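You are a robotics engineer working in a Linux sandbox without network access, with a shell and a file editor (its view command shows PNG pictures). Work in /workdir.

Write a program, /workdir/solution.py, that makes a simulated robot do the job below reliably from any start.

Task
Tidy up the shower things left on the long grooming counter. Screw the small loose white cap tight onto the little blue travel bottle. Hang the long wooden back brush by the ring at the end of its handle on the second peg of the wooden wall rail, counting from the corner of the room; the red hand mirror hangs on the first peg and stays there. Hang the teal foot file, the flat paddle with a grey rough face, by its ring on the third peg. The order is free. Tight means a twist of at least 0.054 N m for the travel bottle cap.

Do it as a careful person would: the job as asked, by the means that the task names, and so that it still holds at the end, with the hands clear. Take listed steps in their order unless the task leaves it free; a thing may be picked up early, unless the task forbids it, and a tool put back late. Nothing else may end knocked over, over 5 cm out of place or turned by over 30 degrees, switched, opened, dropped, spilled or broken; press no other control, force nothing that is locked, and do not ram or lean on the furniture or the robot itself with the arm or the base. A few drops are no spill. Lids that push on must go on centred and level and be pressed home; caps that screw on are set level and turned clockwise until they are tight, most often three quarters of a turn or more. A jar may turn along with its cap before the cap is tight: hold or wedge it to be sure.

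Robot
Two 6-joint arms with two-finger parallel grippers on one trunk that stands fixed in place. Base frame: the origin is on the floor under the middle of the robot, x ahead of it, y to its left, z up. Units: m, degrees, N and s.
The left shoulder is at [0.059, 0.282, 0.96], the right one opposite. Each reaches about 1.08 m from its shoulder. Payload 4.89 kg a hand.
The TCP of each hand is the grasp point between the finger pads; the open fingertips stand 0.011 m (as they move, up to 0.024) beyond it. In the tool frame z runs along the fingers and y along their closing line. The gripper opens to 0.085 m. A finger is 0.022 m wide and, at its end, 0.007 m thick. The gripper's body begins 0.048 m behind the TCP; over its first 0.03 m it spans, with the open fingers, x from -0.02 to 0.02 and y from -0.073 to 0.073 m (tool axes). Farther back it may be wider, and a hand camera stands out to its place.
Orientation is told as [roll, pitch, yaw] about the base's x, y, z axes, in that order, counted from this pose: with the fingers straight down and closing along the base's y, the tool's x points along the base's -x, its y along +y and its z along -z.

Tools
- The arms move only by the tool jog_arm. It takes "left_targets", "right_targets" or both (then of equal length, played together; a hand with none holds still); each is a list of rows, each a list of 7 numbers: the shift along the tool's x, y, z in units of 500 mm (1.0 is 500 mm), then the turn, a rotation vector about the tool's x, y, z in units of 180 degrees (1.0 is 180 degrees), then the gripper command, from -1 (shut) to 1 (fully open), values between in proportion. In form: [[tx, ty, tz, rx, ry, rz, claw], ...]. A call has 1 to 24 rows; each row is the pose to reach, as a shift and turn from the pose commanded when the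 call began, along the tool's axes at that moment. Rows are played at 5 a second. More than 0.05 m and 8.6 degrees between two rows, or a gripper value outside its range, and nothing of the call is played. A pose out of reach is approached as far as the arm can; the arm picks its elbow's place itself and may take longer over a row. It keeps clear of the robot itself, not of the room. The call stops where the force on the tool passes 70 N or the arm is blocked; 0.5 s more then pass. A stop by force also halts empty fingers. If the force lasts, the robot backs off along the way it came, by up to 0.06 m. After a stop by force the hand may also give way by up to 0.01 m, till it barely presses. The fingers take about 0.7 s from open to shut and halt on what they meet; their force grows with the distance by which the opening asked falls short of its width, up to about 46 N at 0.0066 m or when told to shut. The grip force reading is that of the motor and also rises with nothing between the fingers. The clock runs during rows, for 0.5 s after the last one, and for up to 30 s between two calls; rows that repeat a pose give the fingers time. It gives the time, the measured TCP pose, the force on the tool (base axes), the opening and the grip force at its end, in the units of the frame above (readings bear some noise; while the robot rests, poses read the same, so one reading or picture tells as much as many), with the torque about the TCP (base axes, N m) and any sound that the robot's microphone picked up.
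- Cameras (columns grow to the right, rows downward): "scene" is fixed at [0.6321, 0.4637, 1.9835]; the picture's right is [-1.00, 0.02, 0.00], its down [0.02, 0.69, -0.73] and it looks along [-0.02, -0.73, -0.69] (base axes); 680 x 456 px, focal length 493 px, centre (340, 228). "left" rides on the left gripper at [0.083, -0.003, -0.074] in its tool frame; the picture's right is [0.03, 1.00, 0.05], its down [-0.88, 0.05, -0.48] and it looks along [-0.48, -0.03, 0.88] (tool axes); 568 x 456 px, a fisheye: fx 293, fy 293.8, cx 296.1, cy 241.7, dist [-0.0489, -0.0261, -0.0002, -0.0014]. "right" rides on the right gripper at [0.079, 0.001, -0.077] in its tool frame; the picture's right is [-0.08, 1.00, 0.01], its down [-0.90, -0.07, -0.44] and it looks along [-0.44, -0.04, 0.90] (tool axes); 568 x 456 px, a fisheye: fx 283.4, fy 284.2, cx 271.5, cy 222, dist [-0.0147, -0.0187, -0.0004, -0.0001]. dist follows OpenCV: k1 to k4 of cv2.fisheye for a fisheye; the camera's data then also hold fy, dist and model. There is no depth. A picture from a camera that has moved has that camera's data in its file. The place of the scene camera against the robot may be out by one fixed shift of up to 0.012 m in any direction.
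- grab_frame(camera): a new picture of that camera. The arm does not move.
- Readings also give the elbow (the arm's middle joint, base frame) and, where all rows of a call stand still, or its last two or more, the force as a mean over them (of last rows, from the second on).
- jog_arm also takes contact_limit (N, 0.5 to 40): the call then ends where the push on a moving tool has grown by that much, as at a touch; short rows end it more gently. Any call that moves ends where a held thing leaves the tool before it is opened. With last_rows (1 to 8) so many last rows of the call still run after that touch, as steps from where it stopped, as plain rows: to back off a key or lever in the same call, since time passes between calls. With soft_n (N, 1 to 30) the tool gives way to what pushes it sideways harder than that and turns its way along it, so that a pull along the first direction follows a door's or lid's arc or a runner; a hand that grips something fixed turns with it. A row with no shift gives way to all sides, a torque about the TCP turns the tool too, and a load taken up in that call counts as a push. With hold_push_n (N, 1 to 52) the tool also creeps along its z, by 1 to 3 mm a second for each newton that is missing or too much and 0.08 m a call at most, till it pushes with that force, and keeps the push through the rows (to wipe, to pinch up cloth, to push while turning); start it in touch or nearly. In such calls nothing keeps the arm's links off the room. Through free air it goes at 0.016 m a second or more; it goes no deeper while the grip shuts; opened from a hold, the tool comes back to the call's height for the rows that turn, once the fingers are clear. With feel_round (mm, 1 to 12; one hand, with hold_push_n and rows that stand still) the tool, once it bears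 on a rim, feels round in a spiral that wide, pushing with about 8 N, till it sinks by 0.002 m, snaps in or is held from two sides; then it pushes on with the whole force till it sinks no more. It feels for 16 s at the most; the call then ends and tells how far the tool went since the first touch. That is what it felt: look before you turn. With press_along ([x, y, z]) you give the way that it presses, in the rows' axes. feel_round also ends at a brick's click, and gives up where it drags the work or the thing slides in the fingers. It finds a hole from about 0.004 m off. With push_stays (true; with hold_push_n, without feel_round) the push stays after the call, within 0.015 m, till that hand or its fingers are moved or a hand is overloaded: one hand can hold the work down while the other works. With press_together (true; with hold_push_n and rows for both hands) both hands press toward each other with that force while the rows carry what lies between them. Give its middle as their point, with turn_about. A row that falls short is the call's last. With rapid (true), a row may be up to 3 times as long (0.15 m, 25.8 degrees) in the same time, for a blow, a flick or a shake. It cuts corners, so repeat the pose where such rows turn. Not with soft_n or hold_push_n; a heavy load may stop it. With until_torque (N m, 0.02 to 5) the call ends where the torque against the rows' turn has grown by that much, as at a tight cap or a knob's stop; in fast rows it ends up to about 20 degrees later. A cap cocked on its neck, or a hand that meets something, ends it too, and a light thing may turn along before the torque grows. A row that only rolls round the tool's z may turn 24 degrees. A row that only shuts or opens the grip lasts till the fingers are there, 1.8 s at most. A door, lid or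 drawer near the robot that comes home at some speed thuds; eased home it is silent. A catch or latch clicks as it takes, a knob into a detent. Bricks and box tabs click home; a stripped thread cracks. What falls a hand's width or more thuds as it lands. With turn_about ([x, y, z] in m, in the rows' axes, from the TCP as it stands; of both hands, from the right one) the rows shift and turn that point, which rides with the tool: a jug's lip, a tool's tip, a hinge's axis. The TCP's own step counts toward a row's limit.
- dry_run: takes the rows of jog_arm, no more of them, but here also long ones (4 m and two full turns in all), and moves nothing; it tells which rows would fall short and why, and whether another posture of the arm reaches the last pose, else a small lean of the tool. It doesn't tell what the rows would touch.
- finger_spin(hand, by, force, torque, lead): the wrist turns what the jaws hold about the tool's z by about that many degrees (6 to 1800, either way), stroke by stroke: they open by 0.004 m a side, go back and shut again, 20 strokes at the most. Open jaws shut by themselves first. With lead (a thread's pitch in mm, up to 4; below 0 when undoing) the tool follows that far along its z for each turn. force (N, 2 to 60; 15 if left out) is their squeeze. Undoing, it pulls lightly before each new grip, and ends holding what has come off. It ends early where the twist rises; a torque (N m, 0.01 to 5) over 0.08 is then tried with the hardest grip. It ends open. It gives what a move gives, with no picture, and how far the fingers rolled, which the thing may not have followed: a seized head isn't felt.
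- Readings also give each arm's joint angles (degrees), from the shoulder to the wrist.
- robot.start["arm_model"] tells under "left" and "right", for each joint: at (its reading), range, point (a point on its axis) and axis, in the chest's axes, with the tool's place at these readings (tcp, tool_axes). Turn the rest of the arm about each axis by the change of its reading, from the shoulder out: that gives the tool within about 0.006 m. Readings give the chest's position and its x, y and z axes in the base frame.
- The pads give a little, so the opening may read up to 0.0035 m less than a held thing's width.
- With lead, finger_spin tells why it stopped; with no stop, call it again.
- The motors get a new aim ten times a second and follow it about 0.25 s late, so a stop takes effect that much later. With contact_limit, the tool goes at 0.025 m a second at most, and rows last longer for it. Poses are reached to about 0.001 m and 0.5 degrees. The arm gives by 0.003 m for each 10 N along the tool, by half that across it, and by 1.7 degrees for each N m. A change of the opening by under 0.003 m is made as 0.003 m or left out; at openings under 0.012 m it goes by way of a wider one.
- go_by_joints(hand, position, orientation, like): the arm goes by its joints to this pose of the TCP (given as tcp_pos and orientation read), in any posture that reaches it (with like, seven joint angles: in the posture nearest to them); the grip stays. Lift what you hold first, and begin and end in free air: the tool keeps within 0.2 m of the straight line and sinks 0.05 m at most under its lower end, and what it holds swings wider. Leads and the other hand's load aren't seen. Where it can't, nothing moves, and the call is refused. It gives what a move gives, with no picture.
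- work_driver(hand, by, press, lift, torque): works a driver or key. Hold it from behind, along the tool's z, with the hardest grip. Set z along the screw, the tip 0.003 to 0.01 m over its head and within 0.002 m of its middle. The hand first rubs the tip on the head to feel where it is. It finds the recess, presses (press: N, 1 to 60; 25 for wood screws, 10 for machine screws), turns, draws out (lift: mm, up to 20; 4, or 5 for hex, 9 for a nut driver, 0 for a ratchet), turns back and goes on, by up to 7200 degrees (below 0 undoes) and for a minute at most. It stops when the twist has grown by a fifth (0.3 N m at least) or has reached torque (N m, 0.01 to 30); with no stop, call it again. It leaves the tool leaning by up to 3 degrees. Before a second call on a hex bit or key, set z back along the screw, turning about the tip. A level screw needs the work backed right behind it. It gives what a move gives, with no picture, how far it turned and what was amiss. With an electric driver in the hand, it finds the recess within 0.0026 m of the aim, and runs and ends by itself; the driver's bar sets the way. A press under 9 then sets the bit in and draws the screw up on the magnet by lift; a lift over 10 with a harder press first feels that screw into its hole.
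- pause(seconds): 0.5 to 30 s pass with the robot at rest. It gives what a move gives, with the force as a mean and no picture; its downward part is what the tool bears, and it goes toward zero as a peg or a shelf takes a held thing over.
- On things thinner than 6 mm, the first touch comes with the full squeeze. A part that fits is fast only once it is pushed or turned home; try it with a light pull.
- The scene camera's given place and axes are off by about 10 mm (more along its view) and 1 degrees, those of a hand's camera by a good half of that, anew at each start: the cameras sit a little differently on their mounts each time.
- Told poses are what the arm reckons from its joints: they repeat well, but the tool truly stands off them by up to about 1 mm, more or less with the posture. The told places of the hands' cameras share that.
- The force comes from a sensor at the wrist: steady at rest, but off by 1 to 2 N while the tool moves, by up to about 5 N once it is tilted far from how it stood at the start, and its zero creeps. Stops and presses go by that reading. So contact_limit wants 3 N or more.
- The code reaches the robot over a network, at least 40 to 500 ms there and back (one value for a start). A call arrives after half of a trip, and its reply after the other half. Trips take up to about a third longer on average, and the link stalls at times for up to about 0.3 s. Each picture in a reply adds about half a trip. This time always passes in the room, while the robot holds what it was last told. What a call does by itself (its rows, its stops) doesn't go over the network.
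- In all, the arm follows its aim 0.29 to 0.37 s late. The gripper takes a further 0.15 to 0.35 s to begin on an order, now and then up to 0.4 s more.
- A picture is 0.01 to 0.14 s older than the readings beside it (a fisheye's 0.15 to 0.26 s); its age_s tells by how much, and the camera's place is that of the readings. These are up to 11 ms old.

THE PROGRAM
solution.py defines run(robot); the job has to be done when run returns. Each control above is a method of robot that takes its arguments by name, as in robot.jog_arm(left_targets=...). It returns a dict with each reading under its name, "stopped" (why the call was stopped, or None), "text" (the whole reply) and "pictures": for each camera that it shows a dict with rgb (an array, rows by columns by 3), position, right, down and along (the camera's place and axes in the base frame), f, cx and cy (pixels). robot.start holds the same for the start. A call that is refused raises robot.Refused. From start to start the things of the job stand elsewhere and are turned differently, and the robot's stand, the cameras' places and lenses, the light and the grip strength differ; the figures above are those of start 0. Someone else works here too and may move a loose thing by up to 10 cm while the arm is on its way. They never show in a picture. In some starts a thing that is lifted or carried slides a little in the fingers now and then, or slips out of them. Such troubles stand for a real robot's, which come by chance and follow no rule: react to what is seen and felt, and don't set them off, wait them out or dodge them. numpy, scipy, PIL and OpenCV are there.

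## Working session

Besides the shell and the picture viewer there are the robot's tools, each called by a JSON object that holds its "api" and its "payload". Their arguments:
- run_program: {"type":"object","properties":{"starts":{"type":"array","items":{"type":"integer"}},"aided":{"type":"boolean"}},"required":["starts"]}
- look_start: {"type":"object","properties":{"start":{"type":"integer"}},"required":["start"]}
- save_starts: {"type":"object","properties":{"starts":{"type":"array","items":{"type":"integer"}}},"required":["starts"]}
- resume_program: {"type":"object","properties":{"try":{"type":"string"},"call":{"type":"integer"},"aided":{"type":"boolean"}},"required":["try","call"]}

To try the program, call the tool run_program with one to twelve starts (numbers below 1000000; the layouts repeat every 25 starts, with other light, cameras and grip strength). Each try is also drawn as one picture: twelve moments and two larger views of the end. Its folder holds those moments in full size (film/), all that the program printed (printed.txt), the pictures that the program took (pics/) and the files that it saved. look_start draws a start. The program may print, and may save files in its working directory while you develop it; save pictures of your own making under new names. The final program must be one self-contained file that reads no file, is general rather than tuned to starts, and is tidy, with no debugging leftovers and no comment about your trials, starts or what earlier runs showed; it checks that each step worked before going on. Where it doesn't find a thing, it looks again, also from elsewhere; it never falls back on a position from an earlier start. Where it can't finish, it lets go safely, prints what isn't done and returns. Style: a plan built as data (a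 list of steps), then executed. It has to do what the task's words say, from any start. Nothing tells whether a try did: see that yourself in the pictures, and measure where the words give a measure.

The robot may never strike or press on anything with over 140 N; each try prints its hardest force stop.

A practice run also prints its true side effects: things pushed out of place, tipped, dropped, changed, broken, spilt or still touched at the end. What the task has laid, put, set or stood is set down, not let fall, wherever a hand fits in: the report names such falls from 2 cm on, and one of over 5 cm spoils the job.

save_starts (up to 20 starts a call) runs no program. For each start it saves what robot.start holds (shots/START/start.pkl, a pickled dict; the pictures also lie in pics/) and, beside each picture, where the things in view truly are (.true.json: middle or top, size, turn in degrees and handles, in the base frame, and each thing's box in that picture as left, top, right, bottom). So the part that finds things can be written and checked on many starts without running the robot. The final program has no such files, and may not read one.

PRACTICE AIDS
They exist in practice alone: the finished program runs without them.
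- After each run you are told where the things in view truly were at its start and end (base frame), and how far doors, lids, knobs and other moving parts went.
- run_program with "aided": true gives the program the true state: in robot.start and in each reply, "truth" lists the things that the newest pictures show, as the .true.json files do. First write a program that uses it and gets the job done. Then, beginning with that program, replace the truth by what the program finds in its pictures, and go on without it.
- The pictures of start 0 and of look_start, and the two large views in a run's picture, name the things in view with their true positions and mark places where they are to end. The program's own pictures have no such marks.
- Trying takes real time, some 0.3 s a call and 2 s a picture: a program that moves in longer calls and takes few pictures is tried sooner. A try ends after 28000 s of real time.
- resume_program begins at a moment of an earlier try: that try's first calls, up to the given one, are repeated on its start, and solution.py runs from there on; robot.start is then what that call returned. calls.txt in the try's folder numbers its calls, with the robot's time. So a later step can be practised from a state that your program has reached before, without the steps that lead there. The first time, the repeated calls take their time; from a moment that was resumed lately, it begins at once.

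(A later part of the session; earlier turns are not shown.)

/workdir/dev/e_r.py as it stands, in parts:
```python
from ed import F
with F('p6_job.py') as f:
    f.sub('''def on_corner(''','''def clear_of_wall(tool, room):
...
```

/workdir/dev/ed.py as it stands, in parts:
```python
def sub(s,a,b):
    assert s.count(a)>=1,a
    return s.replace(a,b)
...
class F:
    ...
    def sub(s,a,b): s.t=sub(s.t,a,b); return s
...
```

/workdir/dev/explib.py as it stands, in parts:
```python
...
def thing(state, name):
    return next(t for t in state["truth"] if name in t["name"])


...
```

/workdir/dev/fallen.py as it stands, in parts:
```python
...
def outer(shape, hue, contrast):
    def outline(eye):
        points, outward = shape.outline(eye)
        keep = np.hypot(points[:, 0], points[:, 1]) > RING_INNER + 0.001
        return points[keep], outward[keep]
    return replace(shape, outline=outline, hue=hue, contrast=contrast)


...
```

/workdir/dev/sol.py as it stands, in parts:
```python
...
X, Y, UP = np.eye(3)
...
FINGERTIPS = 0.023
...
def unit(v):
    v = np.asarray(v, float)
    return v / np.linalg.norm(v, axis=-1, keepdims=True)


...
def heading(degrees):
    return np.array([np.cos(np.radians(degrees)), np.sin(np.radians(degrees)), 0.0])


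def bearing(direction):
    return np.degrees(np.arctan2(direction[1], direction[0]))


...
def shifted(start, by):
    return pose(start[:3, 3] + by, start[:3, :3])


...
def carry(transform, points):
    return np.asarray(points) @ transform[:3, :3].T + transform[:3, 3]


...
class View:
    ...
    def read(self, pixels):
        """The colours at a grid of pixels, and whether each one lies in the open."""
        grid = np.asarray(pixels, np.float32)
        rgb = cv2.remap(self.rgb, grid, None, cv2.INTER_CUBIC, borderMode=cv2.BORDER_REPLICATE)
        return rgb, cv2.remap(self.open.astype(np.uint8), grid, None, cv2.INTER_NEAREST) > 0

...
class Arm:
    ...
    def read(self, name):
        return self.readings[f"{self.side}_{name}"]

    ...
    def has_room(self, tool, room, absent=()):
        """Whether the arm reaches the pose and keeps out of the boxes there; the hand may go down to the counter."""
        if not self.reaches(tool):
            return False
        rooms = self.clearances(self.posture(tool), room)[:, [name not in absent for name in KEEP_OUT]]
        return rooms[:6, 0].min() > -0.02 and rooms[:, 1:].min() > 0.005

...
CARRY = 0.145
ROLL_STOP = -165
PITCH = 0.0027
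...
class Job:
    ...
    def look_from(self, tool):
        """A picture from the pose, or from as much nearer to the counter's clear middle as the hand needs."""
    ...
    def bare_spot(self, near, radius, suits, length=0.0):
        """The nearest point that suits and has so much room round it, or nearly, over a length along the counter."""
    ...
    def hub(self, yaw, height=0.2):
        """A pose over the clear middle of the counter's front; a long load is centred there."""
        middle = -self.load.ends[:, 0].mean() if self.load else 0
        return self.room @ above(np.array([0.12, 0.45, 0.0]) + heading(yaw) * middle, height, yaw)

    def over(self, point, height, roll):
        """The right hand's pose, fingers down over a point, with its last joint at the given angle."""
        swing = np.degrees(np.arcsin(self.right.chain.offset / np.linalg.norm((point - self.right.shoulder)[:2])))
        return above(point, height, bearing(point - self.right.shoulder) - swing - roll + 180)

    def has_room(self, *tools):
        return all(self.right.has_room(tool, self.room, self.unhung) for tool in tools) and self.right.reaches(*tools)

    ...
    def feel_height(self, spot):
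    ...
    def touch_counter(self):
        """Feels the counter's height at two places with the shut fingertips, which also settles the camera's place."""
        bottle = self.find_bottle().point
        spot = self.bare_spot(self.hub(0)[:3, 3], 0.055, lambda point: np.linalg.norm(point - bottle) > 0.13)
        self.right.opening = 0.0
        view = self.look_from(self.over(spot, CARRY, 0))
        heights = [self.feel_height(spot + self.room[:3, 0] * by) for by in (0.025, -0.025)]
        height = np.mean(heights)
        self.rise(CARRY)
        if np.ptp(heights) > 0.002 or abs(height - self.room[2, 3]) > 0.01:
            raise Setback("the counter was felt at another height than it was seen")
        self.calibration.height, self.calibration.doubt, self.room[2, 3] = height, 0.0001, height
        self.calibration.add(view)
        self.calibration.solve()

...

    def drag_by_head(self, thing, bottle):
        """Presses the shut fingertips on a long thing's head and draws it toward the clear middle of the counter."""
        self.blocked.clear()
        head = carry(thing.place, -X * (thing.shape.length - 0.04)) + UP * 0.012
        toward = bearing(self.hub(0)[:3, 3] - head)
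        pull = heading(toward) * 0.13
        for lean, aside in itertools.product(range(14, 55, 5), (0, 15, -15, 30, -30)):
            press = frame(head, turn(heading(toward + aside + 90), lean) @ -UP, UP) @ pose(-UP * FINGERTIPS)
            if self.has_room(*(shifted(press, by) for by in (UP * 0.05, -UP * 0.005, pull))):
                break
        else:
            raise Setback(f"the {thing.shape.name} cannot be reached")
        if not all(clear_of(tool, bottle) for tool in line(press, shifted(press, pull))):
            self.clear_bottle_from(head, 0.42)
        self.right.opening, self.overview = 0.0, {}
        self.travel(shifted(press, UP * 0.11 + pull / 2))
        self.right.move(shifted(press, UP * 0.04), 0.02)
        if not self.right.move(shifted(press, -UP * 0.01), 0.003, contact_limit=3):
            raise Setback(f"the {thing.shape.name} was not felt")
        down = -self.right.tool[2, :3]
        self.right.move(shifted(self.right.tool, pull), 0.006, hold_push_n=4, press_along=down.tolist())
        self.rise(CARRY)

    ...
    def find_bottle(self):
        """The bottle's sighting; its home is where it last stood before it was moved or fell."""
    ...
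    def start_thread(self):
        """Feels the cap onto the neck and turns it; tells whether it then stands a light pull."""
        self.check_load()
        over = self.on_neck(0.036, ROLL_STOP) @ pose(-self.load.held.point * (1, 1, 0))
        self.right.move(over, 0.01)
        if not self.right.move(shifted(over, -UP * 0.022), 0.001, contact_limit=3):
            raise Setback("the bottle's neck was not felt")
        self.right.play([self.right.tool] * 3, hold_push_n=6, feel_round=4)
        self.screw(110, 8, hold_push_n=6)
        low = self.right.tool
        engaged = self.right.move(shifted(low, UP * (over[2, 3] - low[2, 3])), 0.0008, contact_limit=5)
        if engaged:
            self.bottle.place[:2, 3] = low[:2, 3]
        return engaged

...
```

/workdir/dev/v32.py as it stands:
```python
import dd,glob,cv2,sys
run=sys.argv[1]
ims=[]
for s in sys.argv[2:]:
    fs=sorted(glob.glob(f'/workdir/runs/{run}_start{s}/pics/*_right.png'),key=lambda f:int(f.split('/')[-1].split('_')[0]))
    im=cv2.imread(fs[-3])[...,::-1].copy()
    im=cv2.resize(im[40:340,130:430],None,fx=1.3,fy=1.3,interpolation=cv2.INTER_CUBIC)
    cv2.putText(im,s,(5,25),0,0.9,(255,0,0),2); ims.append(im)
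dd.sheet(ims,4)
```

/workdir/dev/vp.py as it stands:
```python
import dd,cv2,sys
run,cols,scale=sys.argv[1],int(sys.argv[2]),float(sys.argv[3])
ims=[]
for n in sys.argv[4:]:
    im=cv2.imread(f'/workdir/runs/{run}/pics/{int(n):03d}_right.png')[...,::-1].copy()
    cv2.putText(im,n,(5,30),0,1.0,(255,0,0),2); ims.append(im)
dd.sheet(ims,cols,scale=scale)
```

View /workdir/pics/z.png

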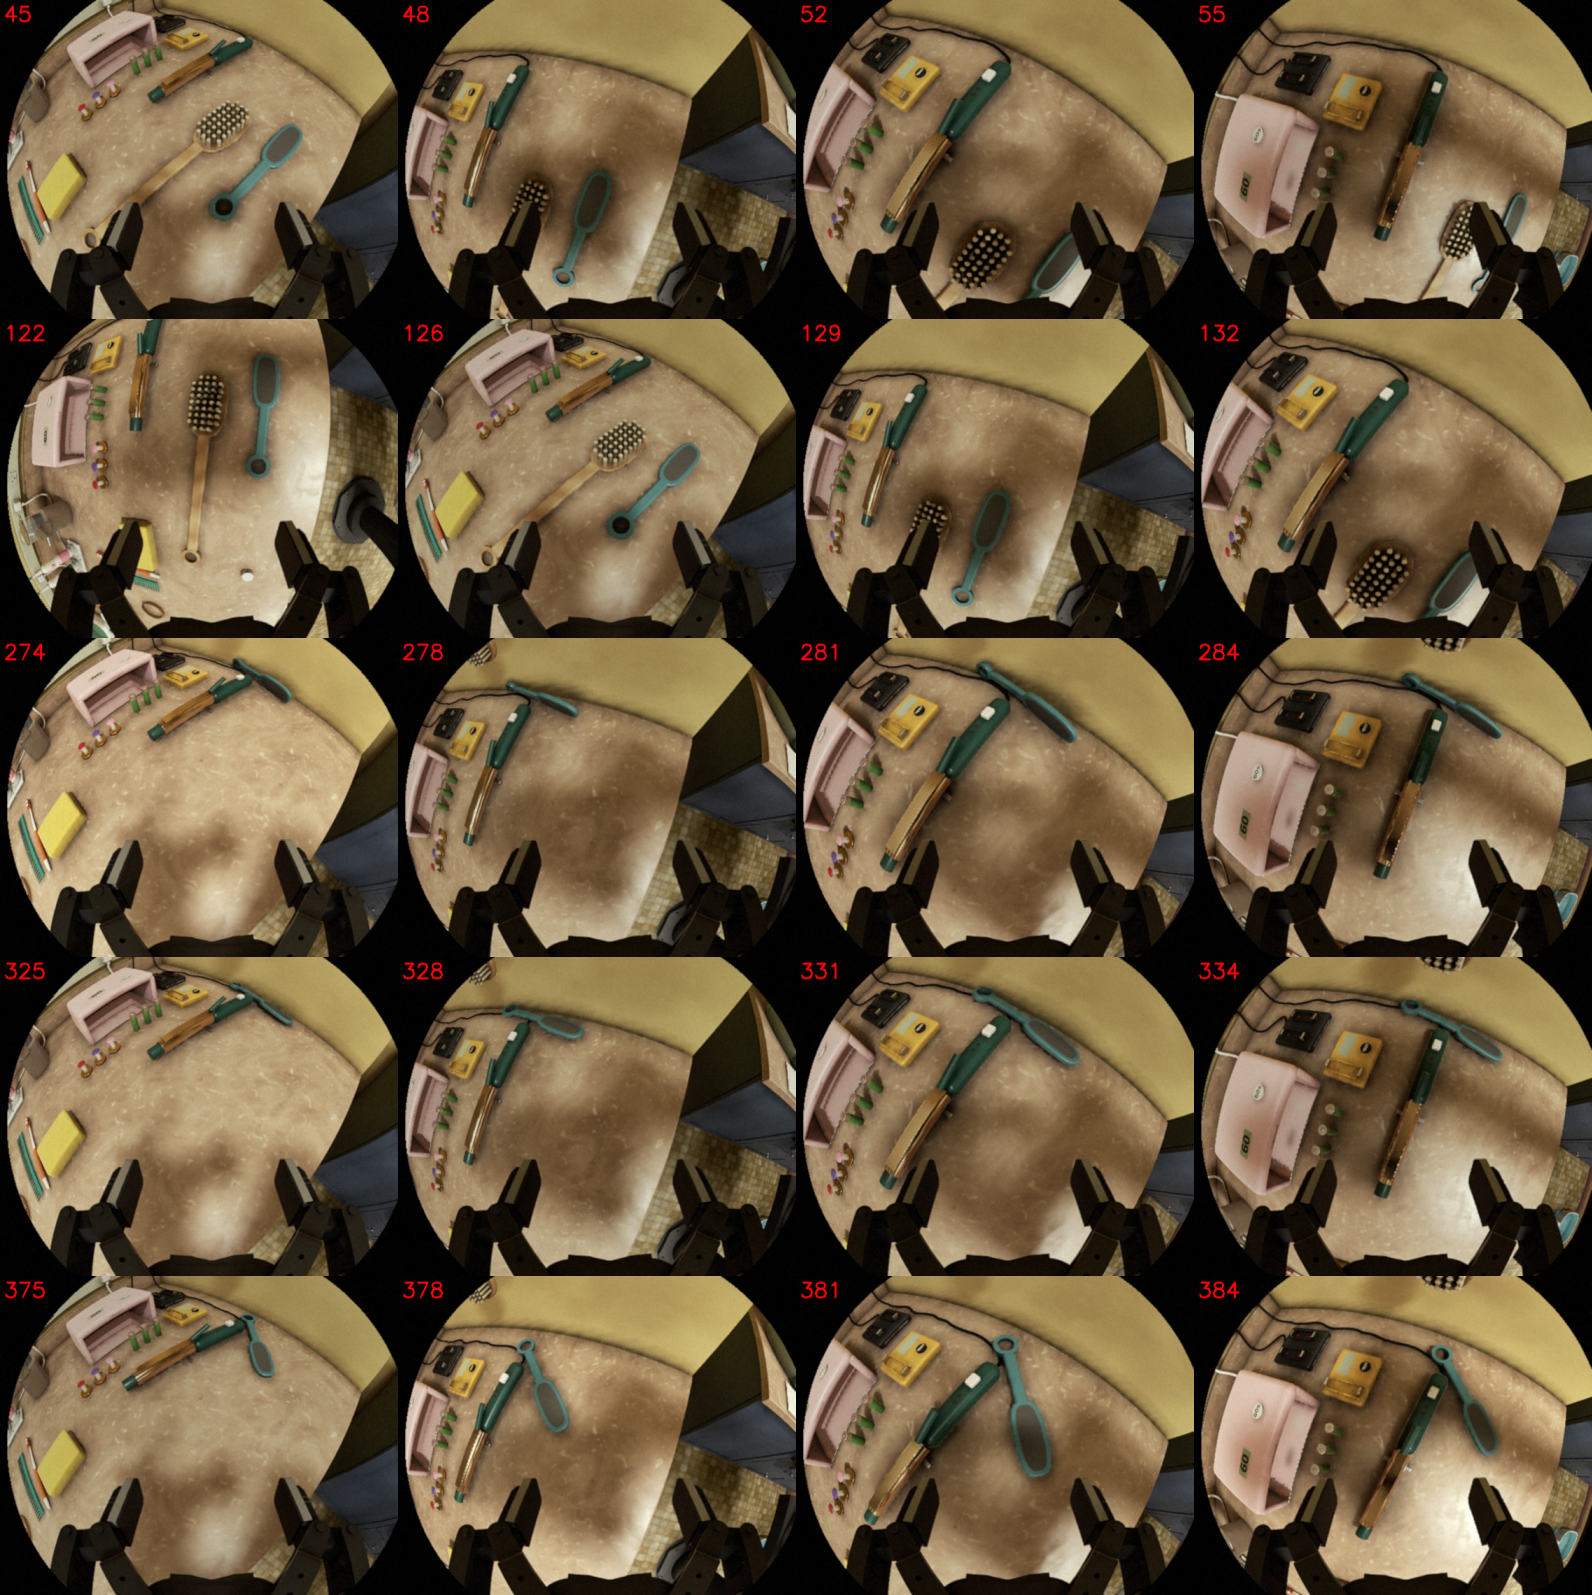

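```bash
cd /workdir/dev; cat wrap.py; grep -n -B3 -A4 "feel_round" ../runs/030_start102/log.txt | cut -c1-260 | head -30
```

```text
# ---------------- development logging ----------------
import pickle, sys, time, traceback
_run = run


class _Proxy:
    def __init__(s, robot):
        s.r, s.start, s.Refused, s.n, s.log, s.job, s.last = robot, robot.start, robot.Refused, 0, open("log.txt", "w"), None, {}

    def w(s, *a):
        print(*a, file=s.log, flush=True)

    def local(s, p):
        return np.round(np.array(p) * 1000, 1).tolist()

    def __getattr__(s, name):
        def call(**kw):
            r = getattr(s.r, name)(**kw)
            s.n += 1
            who = [f.name for f in traceback.extract_stack()[:-1]]
            who = [n for n in who[who.index("attempt") + 1 if "attempt" in who else 0:] if n not in ("play", "move", "swing", "_swing", "<genexpr>", "traced_call", "_faulty_play", "rest", "look_from", "look")]
            who = ">".join(who[-3:])
            if name == "grab_frame":
                pic = dict(r["pictures"][kw["camera"]]); pic["rgb"] = cv2.imencode(".png", np.ascontiguousarray(pic["rgb"]))[1]
                j = s.job
                pickle.dump(dict(pic=pic, tool=j.right.tool, truth=r.get("truth"), room=j.room, mount=j.calibration.mount if j.calibration else None, who=who, pegs=j.pegs, held=j.load and j.load.held.place), open(f"p{s.n:03d}.pkl", "wb"))
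                s.w(s.n, "PIC", who)
            elif name != "pause" or "twist" in who:
                d = "left" if "left_targets" in kw or kw.get("hand") == "left" else "right"
                text = " | ".join(l for l in r["text"].split("\n") if not l.startswith(("left_", "right_", "chest", "t:", "right joints", "left joints")))
                s.w(s.n, r["t"], who, d[0], {k: v for k, v in kw.items() if np.isscalar(v)} or "", s.local(r[d + "_tcp_pos"]), "q6", r[d + "_joint angles"][6], "F", r[d + "_contact_force"], "Mz", r[d + "_moment"][2], "w", r[d + "_width"], r[d + "_finger_force"], text.replace("; the commanded pose is now the measured one", "")[:200])
            for t in r.get("truth") or []:
                if any(k in t["name"] for k in ("back brush", "foot file", "travel")):
                    now = (t["centre"], t.get("yaw"), t.get("tilt"))
                    if s.last.get(t["name"]) != now:
                        s.last[t["name"]] = now
                        tool = pose(r["right_tcp_pos"], Rotation.from_euler("xyz", r["right_orientation"], degrees=True).as_matrix() @ FINGERS_DOWN) if "t" in r else s.job.right.tool
                        s.w("      TRUE", t["name"][-9:], s.local(now[0]), now[1:], "in hand", s.local(carry(np.linalg.inv(tool), now[0])))
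            r.pop("truth", None)
            return r
        return call


def run(robot):
    global print
    P = _Proxy(robot)
    init = Job.__init__
    def hooked(self, robot):
        P.job = self
        init(self, robot)
    Job.__init__ = hooked
    def trace(name, only=None):
        f = globals()[name]
        def traced_call(*a, **k):
            t = time.process_time(); r = f(*a, **k)
            if only is None or sys._getframe(1).f_code.co_name in only:
                if isinstance(r, Sighting):
                    P.w("   =", name, next((n for n, v in globals().items() if v is r.shape), r.shape.name), P.local(r.point), "yaw %.1f size %.3f support %.2f" % (bearing(r.place[:3, 0]), r.size, r.support), "in hand", P.local(carry(np.linalg.inv(P.job.right.tool), r.point)), "%.1fs" % (time.process_time() - t))
                else:
                    P.w("   =", name, {k: P.local(v[:3, 3]) for k, v in r.items()} if isinstance(r, dict) else np.round(r, 4).tolist() if isinstance(r, np.ndarray) else r)
            return r
        globals()[name] = traced_call
    for name in ("find_on_counter", "find_fallen", "best_fit", "find_pegs", "find_rail", "hangs_on", "hollowness", "counter_height"):
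        trace(name)
    trace("fit", ("confirm",))
    real = print
    def both(*a, **k):
        real(*a, **k)
        if "file" not in k:
            real("!!!!", *a, file=P.log, flush=True)
            if sys.exc_info()[0] not in (None, Setback): real("BUG", file=sys.stdout); real(traceback.format_exc(), file=P.log, flush=True)
    print = both
    _run(P)
220-      TRUE ottle cap [409.0, -428.0, 965.0] (78.0, 0) in hand [-0.9, 0.1, 19.5]
221-196 381.8 close_bottle>put_cap_on>start_thread r {'contact_limit': 3} [409.5, -428.9, 967.8] q6 -165.2 F [0.7, 0.8, 0.4] Mz 0.02 w 0.0204 60.6 stopped in row 19 (right hand): the force on the tool changed by as much as was asked; the commanded pose now lie
222-      TRUE ottle cap [409.0, -428.0, 949.0] (78.0, 0) in hand [-1.0, -0.4, 18.8]
223:197 399.3 close_bottle>put_cap_on>start_thread r {'hold_push_n': 6, 'feel_round': 4} [409.7, -428.1, 967.6] q6 -164.2 F [0.9, -2.4, 7.6] Mz 0.01 w 0.0204 60.5 the right tool went since the first touch: [0.0002, 0.0008, 0.0]
224-      TRUE ottle cap [409.0, -428.0, 949.0] (77.0, 0) in hand [-0.7, 0.4, 18.6]
225-198 403.0 put_cap_on>start_thread>screw r {'hold_push_n': 6} [409.1, -428.3, 966.5] q6 -54.3 F [0.1, -0.1, 6.3] Mz 0.02 w 0.0204 60.0 
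226-      TRUE ottle cap [409.0, -428.0, 947.0] (-33.0, 0) in hand [-0.1, 0.3, 19.5]
227-199 405.6 close_bottle>put_cap_on>start_thread r {'contact_limit': 5} [409.0, -428.4, 968.6] q6 -54.3 F [0.1, -0.6, -0.1] Mz 0.01 w 0.0204 60.8 stopped in row 9 (right hand): the force on the tool changed by as much as was asked; the commanded pose now lie
```

```bash
cd /workdir; grep -h "start_thread r {'contact_limit': 3}" runs/02[4-9]_start*/log.txt runs/030_start*/log.txt | sed 's/.*stopped in row \([0-9]*\).*/\1/' | cut -c1-100 | sort -n | uniq -c; cat dev/p4_shapes.py | sed -n 1,130p
```

```text
      1 7
      1 8
     10 13
     17 14
     20 15
      2 16
      1 17
      1 18
      1 19
      7 20
      9 21
      1 22
      1 23
RING_OUTER, RING_INNER, HANDLE_THICKNESS = 0.018, 0.0115, 0.009
CAP_RADIUS, CAP_INNER, CAP_HEIGHT = 0.0104, 0.0083, 0.013
BOTTLE_RADIUS, BOTTLE_SHOULDER, BOTTLE_NECK, BOTTLE_HEIGHT = 0.015, 0.059, 0.071, 0.081
PEG_LENGTH, PEG_RADIUS, BALL_RADIUS = 0.063, 0.004, 0.0062


def spokes(count):
    return np.array([heading(angle) for angle in np.arange(count) * 360 / count])


def top_face(half_width, neck, head):
    """Top face of a flat thing with a ring at the origin and, toward -x, an oval head of the given half sizes."""
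    outer, inner, oval = spokes(48), spokes(24), spokes(36)
    outer, oval = outer[outer[:, 0] > -0.75], oval[oval[:, 0] < 0.9]
    sides = np.repeat([-Y, Y], 24, axis=0)
    points = np.vstack([outer * RING_OUTER, inner * RING_INNER,
                        np.tile(np.outer(np.linspace(0.022, neck - 0.006, 24), -X), (2, 1)) + sides * half_width,
                        np.sign(oval) * np.abs(oval) ** 0.72 * (*head, 0) - X * (neck + head[0])])
    outward = np.vstack([outer, -inner, sides, unit(np.sign(oval) * np.abs(oval) ** 1.28 / (*head, 1))])
    return points + UP * HANDLE_THICKNESS / 2, outward


def with_sides(eye, points, outward):
    """The outline of a flat thing's face together with those of its sides that are seen."""
    facing = np.sum((eye - points) * outward, axis=1, keepdims=True)
    face = np.where(facing > 0, -UP, UP) * np.copysign(1, eye[2])
    return points * (1, 1, 0) + face * HANDLE_THICKNESS / 2, unit(outward * abs(eye[2]) + face * np.abs(facing))


def turned_outline(eye, profile):
    """Outline of a round, upright thing with the given (radius, height) profile, as seen from above."""
    levels = np.vstack([np.linspace(a, b, 2 + int((b[1] - a[1]) / 0.003))[:-1]
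                        for a, b in zip(profile, profile[1:])] + [profile[-1]])
    outward = np.tile(spokes(60), (len(levels), 1))
    radius, height = np.repeat(levels, 60, axis=0).T
    points = outward * radius[:, None] + UP * height[:, None]
    drop = eye[2] - levels[:, 1]
    cast = (points - eye)[:, :2] / (eye[2] - height)[:, None]
    clear = np.linalg.norm(cast[:, None] * drop[:, None] + eye[:2], axis=2) - levels[:, 0]
    keep = clear.min(axis=1) > -1e-5
    return points[keep], outward[keep]


def cap_top_outline(_eye):
    return spokes(48) * CAP_RADIUS + UP * CAP_HEIGHT, spokes(48)


def cap_rim_outline(_eye):
    around = spokes(32)
    return np.vstack([around * CAP_RADIUS, around * CAP_INNER]) + UP * CAP_HEIGHT, np.vstack([around, -around])


def lying_cap_outline(eye):
    """The lit part of the wall of a cap that lies with its axis along x."""
    facing = np.degrees(np.arctan2(-eye[1], eye[2] - CAP_RADIUS))
    around = np.array([turn(X, facing + angle)[:, 2] for angle in (-90, 90, *range(-55, 56, 10))])
    along = np.outer(np.linspace(-0.4, 0.4, 8), X * CAP_HEIGHT)
    points = [side * CAP_RADIUS + along for side in around[:2]]
    points += [around[2:] * CAP_RADIUS + end * CAP_HEIGHT / 2 for end in (X, -X)]
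    return np.vstack(points) + UP * CAP_RADIUS, np.repeat([*around[:2], X, -X], (8, 8, 12, 12), axis=0)


def bottle_outline(eye, top=((0.0062, BOTTLE_NECK), (0.0062, BOTTLE_HEIGHT))):
    """Shoulder and neck only, since the label makes poor edges."""
    points, outward = turned_outline(
        eye, [(BOTTLE_RADIUS, 0.05), (BOTTLE_RADIUS, BOTTLE_SHOULDER), (0.009, BOTTLE_NECK), *top])
    keep = points[:, 2] > BOTTLE_SHOULDER - 0.001
    return points[keep], outward[keep]


def capped_outline(eye):
    """The bottle's shoulder, up to the near rim of its cap."""
    rim = BOTTLE_NECK + 0.001
    points, outward = bottle_outline(eye, ((CAP_RADIUS, rim), (CAP_RADIUS, rim + CAP_HEIGHT)))
    keep, near = points[:, 2] < rim, spokes(48)[spokes(48) @ heading(bearing(eye)) > 0.3]
    return np.vstack([points[keep], near * CAP_RADIUS + UP * rim]), np.vstack([outward[keep], -near])


def lying_bottle_outline(eye):
    """The two ends, beyond the label, of a bottle that lies with its middle over the origin and its foot toward x."""
    facing = np.degrees(np.arctan2(-eye[1], eye[2] - BOTTLE_RADIUS))
    around = np.array([turn(X, facing + angle)[:, 2] for angle in (-90, 90, *range(-77, 78, 14))])
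    levels = np.append((0.004, 0.006), np.linspace(0.055, BOTTLE_HEIGHT - 0.001, 14))
    radii = np.interp(levels, (BOTTLE_SHOULDER, BOTTLE_NECK, BOTTLE_NECK + 1e-4), (BOTTLE_RADIUS, 0.009, 0.0062))
    points = [np.outer(radii, side) - np.outer(levels, X) for side in around[:2]]
    points.append(around[2:] * BOTTLE_RADIUS * np.sign(BOTTLE_HEIGHT / 2 - eye[0]) - X * 0.002)
    return np.vstack(points) + (BOTTLE_HEIGHT / 2, 0, BOTTLE_RADIUS), np.repeat([*around[:2], X], (16, 16, 12), axis=0)


def peg_outline(eye):
    """Outline of a peg with its ball at the origin and its shaft toward -y."""
    around = spokes(48) @ frame((0, 0, 0), eye, Y)[:3, :3].T
    around = around[around @ unit(Y - unit(eye) * unit(eye)[1]) > -0.6]
    sides = np.repeat(unit([np.cross(eye, Y), np.cross(Y, eye)]), 7, axis=0)
    shaft = np.tile(np.outer(np.linspace(0.014, PEG_LENGTH - 0.012, 7), -Y), (2, 1))
    return np.vstack([around * BALL_RADIUS, shaft + sides * PEG_RADIUS]), np.vstack([around, sides])


@dataclass(frozen=True, eq=False)
class Shape:
    """What a thing looks like and how it is gripped.

    hue weighs the tones so that the thing stands out by about contrast, and tint is its redness and blueness against
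    the counter. circle gives the radius and height of a round part by which it is sought. A long thing's face, length,
    neck and place to grasp are counted from the middle of its ring.
    """
    name: str
    outline: object
    hue: tuple
    contrast: float
    tint: tuple = None
    circle: tuple = None
    least_score: float = 0.0
    inset: float = 0.0025
    face: tuple = None
    length: float = 0.0
    neck: float = 0.0
    grasp: float = 0.0
    width: float = 0.0185
    round: bool = False
    thin_walled: bool = False

    @property
    def opening(self):
        return max(self.width + 0.016, 0.036)

    def has_tint(self, against_counter):
        return np.linalg.norm(against_counter[..., 1:] - self.tint, axis=-1) < max(0.3, 0.65 * np.hypot(*self.tint))
```

```bash
cd /workdir; python3 - <<'E'
import glob
L=open('runs/032_start17/calls.txt').read().split('\n')
g=[i for i,l in enumerate(L) if 'grab_frame' in l]
P=sorted(int(f.split('/')[-1][:3]) for f in glob.glob('runs/032_start17/pics/*_right.png'))[1:]
print(len(g),len(P))
m=dict(zip(P,g))
for a,b in ((290,299),(341,350),(391,408)):
    print('\n'.join(L[m[a]:m[b]+1])); print()
E
ls runs/032_start17/film; cd dev; python3 vp.py 032_start17 3 1.0 281 284 287 331 334 337 381 384 387
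```

```text
179 179
252 407.9 s grab_frame
253 419.7 s jog_arm
254 421.4 s jog_arm
255 424.0 s jog_arm
256 429.2 s jog_arm
257 432.1 s jog_arm
258 436.9 s jog_arm
259 438.0 s pause
260 438.1 s grab_frame

299 491.3 s grab_frame
300 502.9 s jog_arm
301 504.6 s jog_arm
302 508.6 s jog_arm
303 513.7 s jog_arm
304 517.4 s jog_arm
305 522.1 s jog_arm
306 523.2 s pause
307 523.4 s grab_frame

346 576.9 s grab_frame
347 589.0 s jog_arm
348 591.8 s jog_arm
349 593.1 s jog_arm
350 596.4 s jog_arm
351 598.0 s jog_arm
352 600.7 s jog_arm
353 613.0 s jog_arm
354 615.6 s jog_arm
355 617.8 s jog_arm
356 623.1 s jog_arm
357 625.9 s jog_arm
358 627.2 s jog_arm
359 629.9 s jog_arm
360 633.9 s jog_arm
361 635.0 s pause
362 635.1 s grab_frame

00_0s.png
01_39s.png
02_87s.png
03_136s.png
04_200s.png
05_317s.png
06_443s.png
07_683s.png
08_806s.png
09_944s.png
10_1167s.png
11_1310s.png
```

View /workdir/pics/z.png

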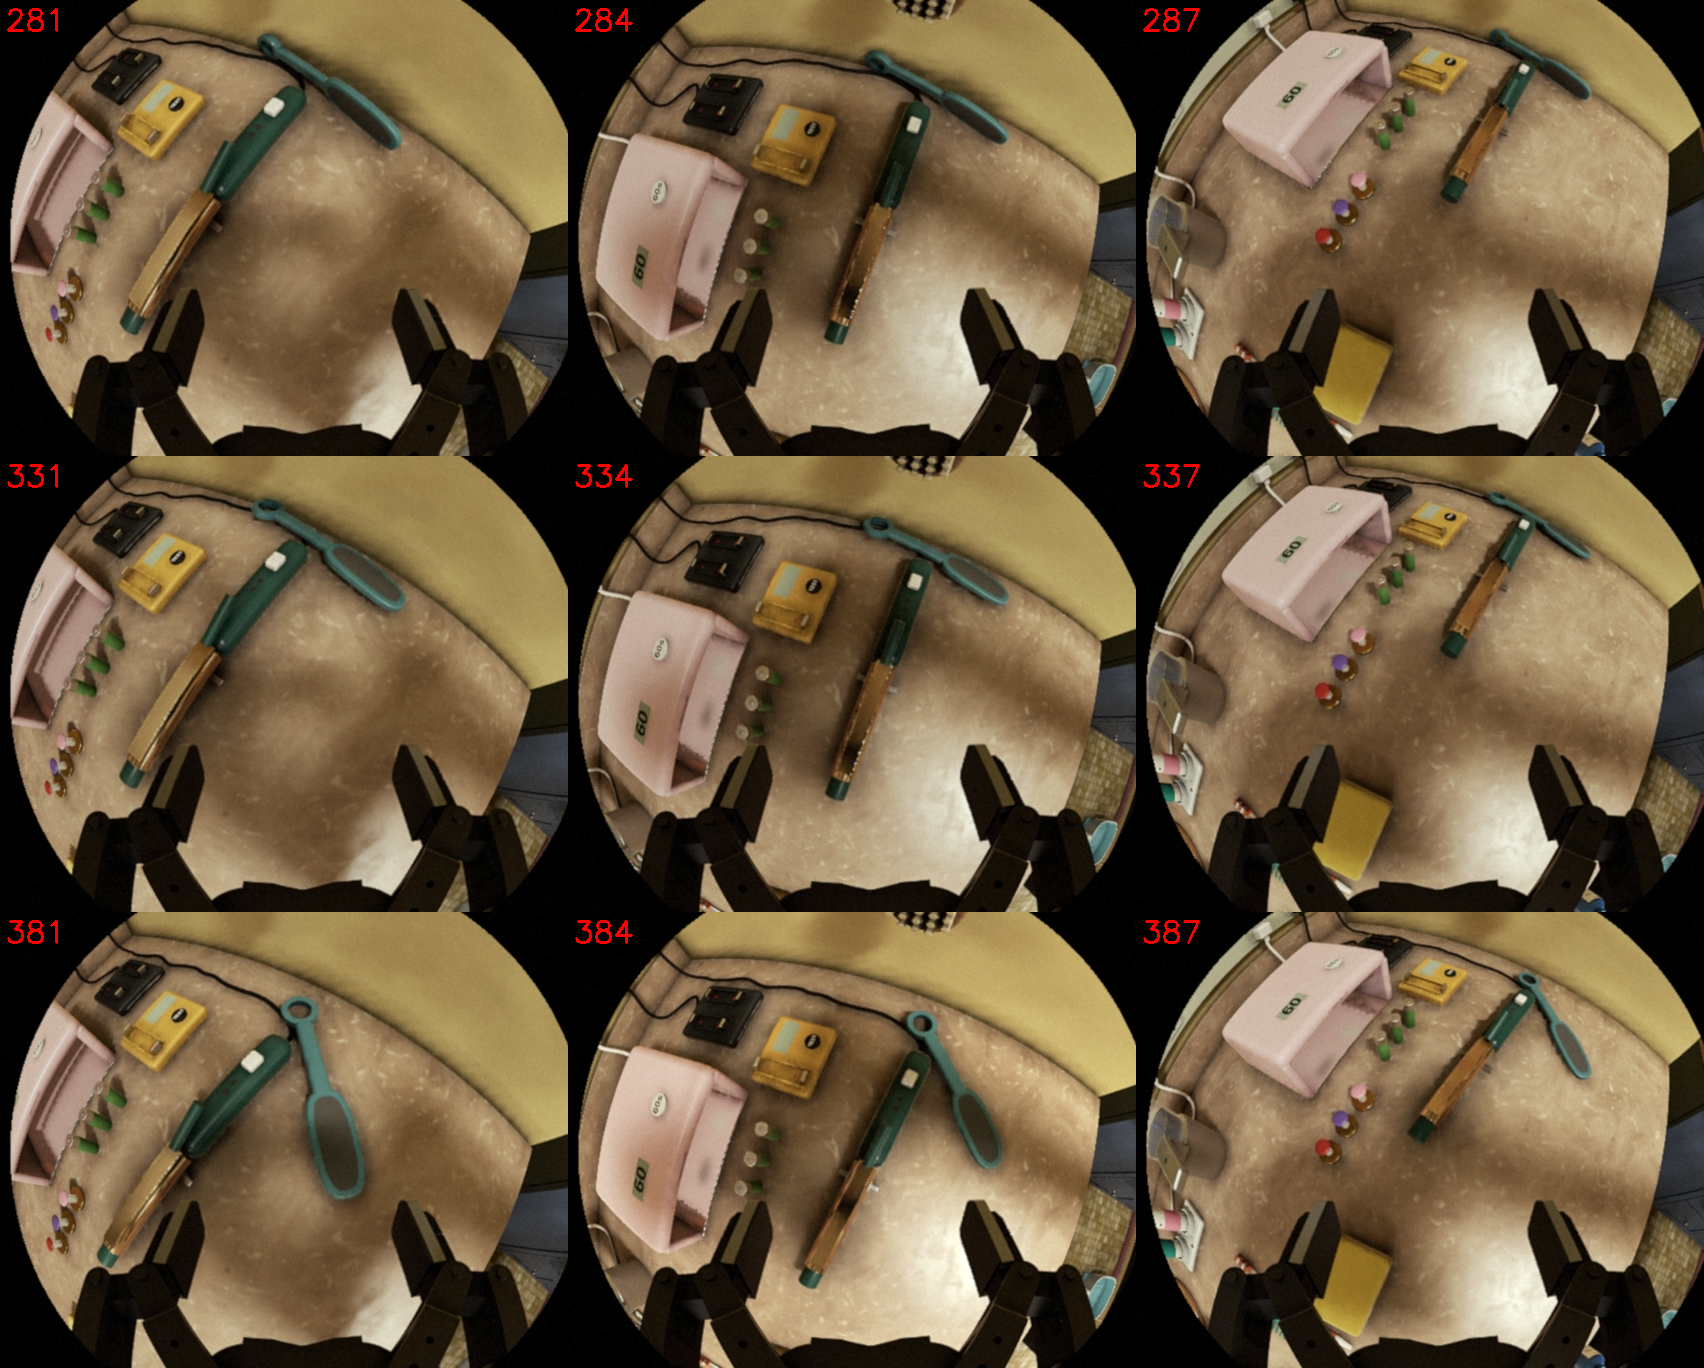

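```bash
cd /workdir/dev; cat res.py; cat p2_view.py; grep -n "def bare_spots" -A32 p*.py; cat ed.py
```

```text
# usage: res.py RUN first_step  -> solution.py that takes up a run's knowledge at a resumed moment
import sys,pickle,base64,cv2,numpy as np,dd,ds
run,first=sys.argv[1],int(sys.argv[2]); k=int(run.split('start')[1])%25
st=pickle.load(open(f'/workdir/shots/{k}/start.pkl','rb'))
P=[]
for n in ds.pics(run,'calibrate')[-4:]+ds.pics(run,'picture_counter')[-6:]:
    d=dd.lp(run,n); d['pic']['rgb']=cv2.imencode('.jpg',d['pic']['rgb'],[cv2.IMWRITE_JPEG_QUALITY,90])[1]; P.append((d['pic'],d['tool']))
d=dd.lp(run,ds.pics(run,'hang>')[0])
S=dict(P=P,room=d['room'],mount=d['mount'],pegs=d['pegs'],model={k:st[k] for k in ('arm_model','chest position')})
open('../solution.py','w').write(open('sol.py').read()+f'''
import pickle, base64
_K = pickle.loads(base64.b64decode({base64.b64encode(pickle.dumps(S))!r}))
_init = Job.__init__
def _resumed(job, robot):
    robot.start = dict(robot.start, **_K["model"])
    _init(job, robot)
    job.room, job.pegs, job.left_rest = _K["room"], _K["pegs"], job.left.tool
    job.calibration = Calibration(job.room); job.calibration.mount = _K["mount"]
    job.first_pictures = [View(dict(p, rgb=cv2.imdecode(p["rgb"], 1)), _K["mount"], t) for p, t in _K["P"]]
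    job.moved = {{BRUSH.name, FILE.name}}; job.unhung = set([BRUSH.name, FILE.name][{first}-6:])
Job.__init__ = _resumed
PLAN[:] = [replace(s, needs=None, tries=5) for s in PLAN[{first}:{int(sys.argv[3])}]]
'''+open('wrap.py').read())
def tones_of(rgb):
    """Colours as logarithmic light, redness and blueness."""
    red, green, blue = np.moveaxis(np.log(np.maximum(rgb, 0) + 12), -1, 0)
    return np.stack([(red + green + blue) / 3, red - green, blue - green], axis=-1)


class View:
    """One picture with the geometry of its camera."""

    def __init__(self, picture, mount, tool):
        self.rgb, self.tool = np.ascontiguousarray(picture["rgb"], dtype=np.float32), tool
        self.told = frame(picture["position"], picture["along"], picture["right"])
        self.focal = np.array([picture["f"], picture.get("fy", picture["f"])], float)
        self.centre = np.array([picture["cx"], picture["cy"]], float)
        self.dist = picture["dist"] if picture.get("model") == "fisheye" else None
        self.remount(mount)
        self.open = self._open_pixels(self.project(carry(tool, (0.017, 0, FINGERTIPS)))[1])

    def _open_pixels(self, fingers_from):
        """Where neither the black gripper nor the lens's rim is in the way."""
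        peak = cv2.blur(self.rgb.max(axis=2), (3, 3))
        dark = ndimage.binary_opening(peak < 0.3 * np.percentile(peak, 70), iterations=3)
        rows, columns = np.indices(dark.shape)
        near_rim = np.hypot(columns - self.centre[0], rows - self.centre[1]) > 0.8 * self.focal[0]
        dark &= (rows > fingers_from) | near_rim
        labels, _ = ndimage.label(dark)
        outer = np.concatenate([labels[-1], labels[0, :5], labels[0, -5:]])
        hidden = ndimage.binary_dilation(dark & np.isin(labels, outer), iterations=12)
        return ~ndimage.binary_erosion(hidden, iterations=5, border_value=1)

    def remount(self, mount):
        """Corrects the told camera pose by a shift and a rotation vector in its own axes."""
        self.eye = carry(self.told, mount[:3])
        self.axes = self.told[:3, :3] @ Rotation.from_rotvec(mount[3:6]).as_matrix()

    def _stretch(self, angle):
        return 1 + sum(k * angle ** (2 * n + 2) for n, k in enumerate(self.dist))

    def project(self, points):
        local = (np.asarray(points, float) - self.eye) @ self.axes
        if self.dist is None:
            return local[..., :2] / np.maximum(local[..., 2:], 1e-6) * self.focal + self.centre
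        radius = np.maximum(np.linalg.norm(local[..., :2], axis=-1, keepdims=True), 1e-9)
        angle = np.arctan2(radius, local[..., 2:])
        return local[..., :2] / radius * angle * self._stretch(np.minimum(angle, 1.2)) * self.focal + self.centre

    def rays(self, pixels):
        flat = (np.asarray(pixels, float) - self.centre) / self.focal
        if self.dist is not None:
            angle = radius = np.maximum(np.linalg.norm(flat, axis=-1, keepdims=True), 1e-9)
            for _ in range(10):
                angle = np.minimum(radius / self._stretch(np.minimum(angle, 1.2)), 1.5)
            flat = flat / radius * np.tan(angle)
        return unit(np.concatenate([flat, np.ones_like(flat[..., :1])], axis=-1) @ self.axes.T)

    def at_height(self, pixels, height):
        rays = self.rays(pixels)
        return self.eye + rays * (height - self.eye[2]) / np.minimum(rays[..., 2:], -1e-3)

    def read(self, pixels):
        """The colours at a grid of pixels, and whether each one lies in the open."""
        grid = np.asarray(pixels, np.float32)
        rgb = cv2.remap(self.rgb, grid, None, cv2.INTER_CUBIC, borderMode=cv2.BORDER_REPLICATE)
        return rgb, cv2.remap(self.open.astype(np.uint8), grid, None, cv2.INTER_NEAREST) > 0

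    def sample(self, points):
        """The tones at a grid of points, and whether each one lies in the open."""
        rgb, seen = self.read(self.project(points))
        return tones_of(rgb), seen


def lattice(plane, xs, ys, cell):
    """Points on the x-y plane of a pose; columns run along its x and rows along its y."""
    x, y = np.meshgrid(np.arange(*xs, cell), np.arange(*ys, cell))
    return carry(plane, np.dstack([x, y, np.zeros_like(x)]))


def smooth(image, sigma):
    return cv2.GaussianBlur(np.asarray(image, np.float32), (0, 0), sigma)


def peak_of(score):
    return np.unravel_index(np.argmax(score), score.shape)


def tempered(misses):
    """Misses, one to a row, shrunk so that the large ones count for little in a least-squares fit."""
    squares = np.sum(misses ** 2, axis=-1, keepdims=True) + 1e-12
    return (misses * np.sqrt(np.log1p(squares) / squares)).ravel()
p3_room.py:94:def bare_spots(views, room):
p3_room.py-95-    """Points on the counter's front part, each with its distance from the edge and from all that lies there."""
p3_room.py-96-    cell = 0.004
p3_room.py-97-    points = lattice(room, (0.0, 0.46), (0.01, 0.9), cell)
p3_room.py-98-    odd, count = 0, 0
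p3_room.py-99-    for view in views:
p3_room.py-100-        tones, seen = view.sample(points)
p3_room.py-101-        tones[~seen] = np.median(tones[seen], axis=0)
p3_room.py-102-        usual = cv2.resize(ndimage.median_filter(tones[::4, ::4], (11, 11, 1)), seen.shape[::-1])
p3_room.py-103-        odd += seen & (np.linalg.norm(smooth(tones - usual, 1) * (0.25, 1, 1), axis=2) > 0.08)
p3_room.py-104-        count += seen
p3_room.py-105-    return points, ndimage.distance_transform_edt(np.pad(2 * odd < count, 1))[1:-1, 1:-1] * cell
def sub(s,a,b):
    assert s.count(a)>=1,a
    return s.replace(a,b)
def between(s,a,b,new):
    i=s.index(a); j=s.index(b,i+1) if b else len(s)
    return s[:i]+new+s[j:]
class F:
    def __init__(s,n): s.n=n; s.t=open(n).read()
    def sub(s,a,b): s.t=sub(s.t,a,b); return s
    def cut(s,a,b,new): s.t=between(s.t,a,b,new); return s
    def __enter__(s): return s
    def __exit__(s,e,*a):
        if e is None: open(s.n,'w').write(s.t)
```

```bash
cd /workdir/dev; python3 - <<'E'
from ed import F
with F('p6_job.py') as f:
    f.sub('''        bottle = self.find_bottle().point
        spot = self.bare_spot(self.hub(0)[:3, 3], 0.055, lambda point: np.linalg.norm(point - bottle) > 0.13)
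        self.right.opening = 0.0
        view = self.look_from(self.over(spot, CARRY, 0))
        heights = [self.feel_height(spot + self.room[:3, 0] * by) for by in (0.025, -0.025)]
''','''        def suits(point):
            return (np.linalg.norm(point - bottle) > 0.13
                    and self.has_room(*(self.over(point + aside, FINGERTIPS - 0.012, 0) for aside in asides)))

        bottle, asides = self.find_bottle().point, np.outer((0.025, -0.025), self.room[:3, 0])
        spot = self.bare_spot(self.hub(0)[:3, 3], 0.055, suits)
        self.right.opening = 0.0
        view = self.look_from(self.over(spot, CARRY, 0))
        heights = [self.feel_height(spot + aside) for aside in asides]
''')
    f.sub('shifted(over, -UP * 0.022), 0.001, contact_limit=3','shifted(over, -UP * 0.026), 0.0011, contact_limit=3')
    f.sub('''    def drag_by_head(self, thing, bottle):
''','''    def drag_way(self, thing, head, toward):
        """A pull toward a bearing; where the counter's edge allows, more head first, so that the handle sweeps less."""
        ahead = -heading(bearing(thing.place[:3, 0])) * (thing.place[:3, 0] @ self.room[:3, 0] > 0)
        for share in (2.5, 1.5, 0.7):
            pull = unit(heading(toward) + ahead * share) * DRAG
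            if pull @ heading(toward) > 0.4 * DRAG and carry(np.linalg.inv(self.room), head + pull)[0] > 0.07:
                return pull
        return heading(toward) * DRAG

    def drag_by_head(self, thing, bottle):
''')
    f.sub('pull = heading(toward) * 0.13','pull = self.drag_way(thing, head, toward)')
    f.sub('ROLL_STOP = -165','DRAG = 0.13\nROLL_STOP = -165')
E
./mk.sh; grep -n "def line" -A12 p1_geometry.py; awk 'length>120' sol.py
time python3 fake.py 0 5 2>&1 | tail
```

```text
49:def line(a, b, step=0.04, angle=7.5):
50-    """Poses along the straight way from a to b, without a."""
51-    distance, degrees = gap(a, b)
52-    count = max(1, int(np.ceil(max(distance / step, degrees / angle))))
53-    spin = Rotation.from_matrix(a[:3, :3].T @ b[:3, :3]).as_rotvec()
54-    return [pose(a[:3, 3] + (b[:3, 3] - a[:3, 3]) * k / count,
55-                 a[:3, :3] @ Rotation.from_rotvec(spin * k / count).as_matrix())
56-            for k in range(1, count + 1)]
57-
58-
59-class Chain:
60-    """Closed-form kinematics of one arm; the left arm is the right one's mirror image."""
61-
0 t 364 101 q5 151 apart 0.18 [-0.024, 0.055, -0.005, 0.152, 0.061, 0.031, 0.108, 0.067] ['0(27.0, 8.0, 0.0) turn 5', '1(27.0, 8.0, 0.0) turn 5', 'All done.']
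5 t 371 103 q5 151 apart 0.18 [0.059, 0.071, 0.005, 0.176, 0.077, 0.012, 0.152, 0.207] ['0(34.5, 8.0, 8.0) turn 13', '1(30.0, 8.0, 0.0) turn 5', 'All done.']
real	0m5.936s
user	0m6.028s
sys	0m0.040s
```

```bash
cd /workdir/dev; cat sol.py wrap.py > ../solution.py
```

```text
(no output)
```

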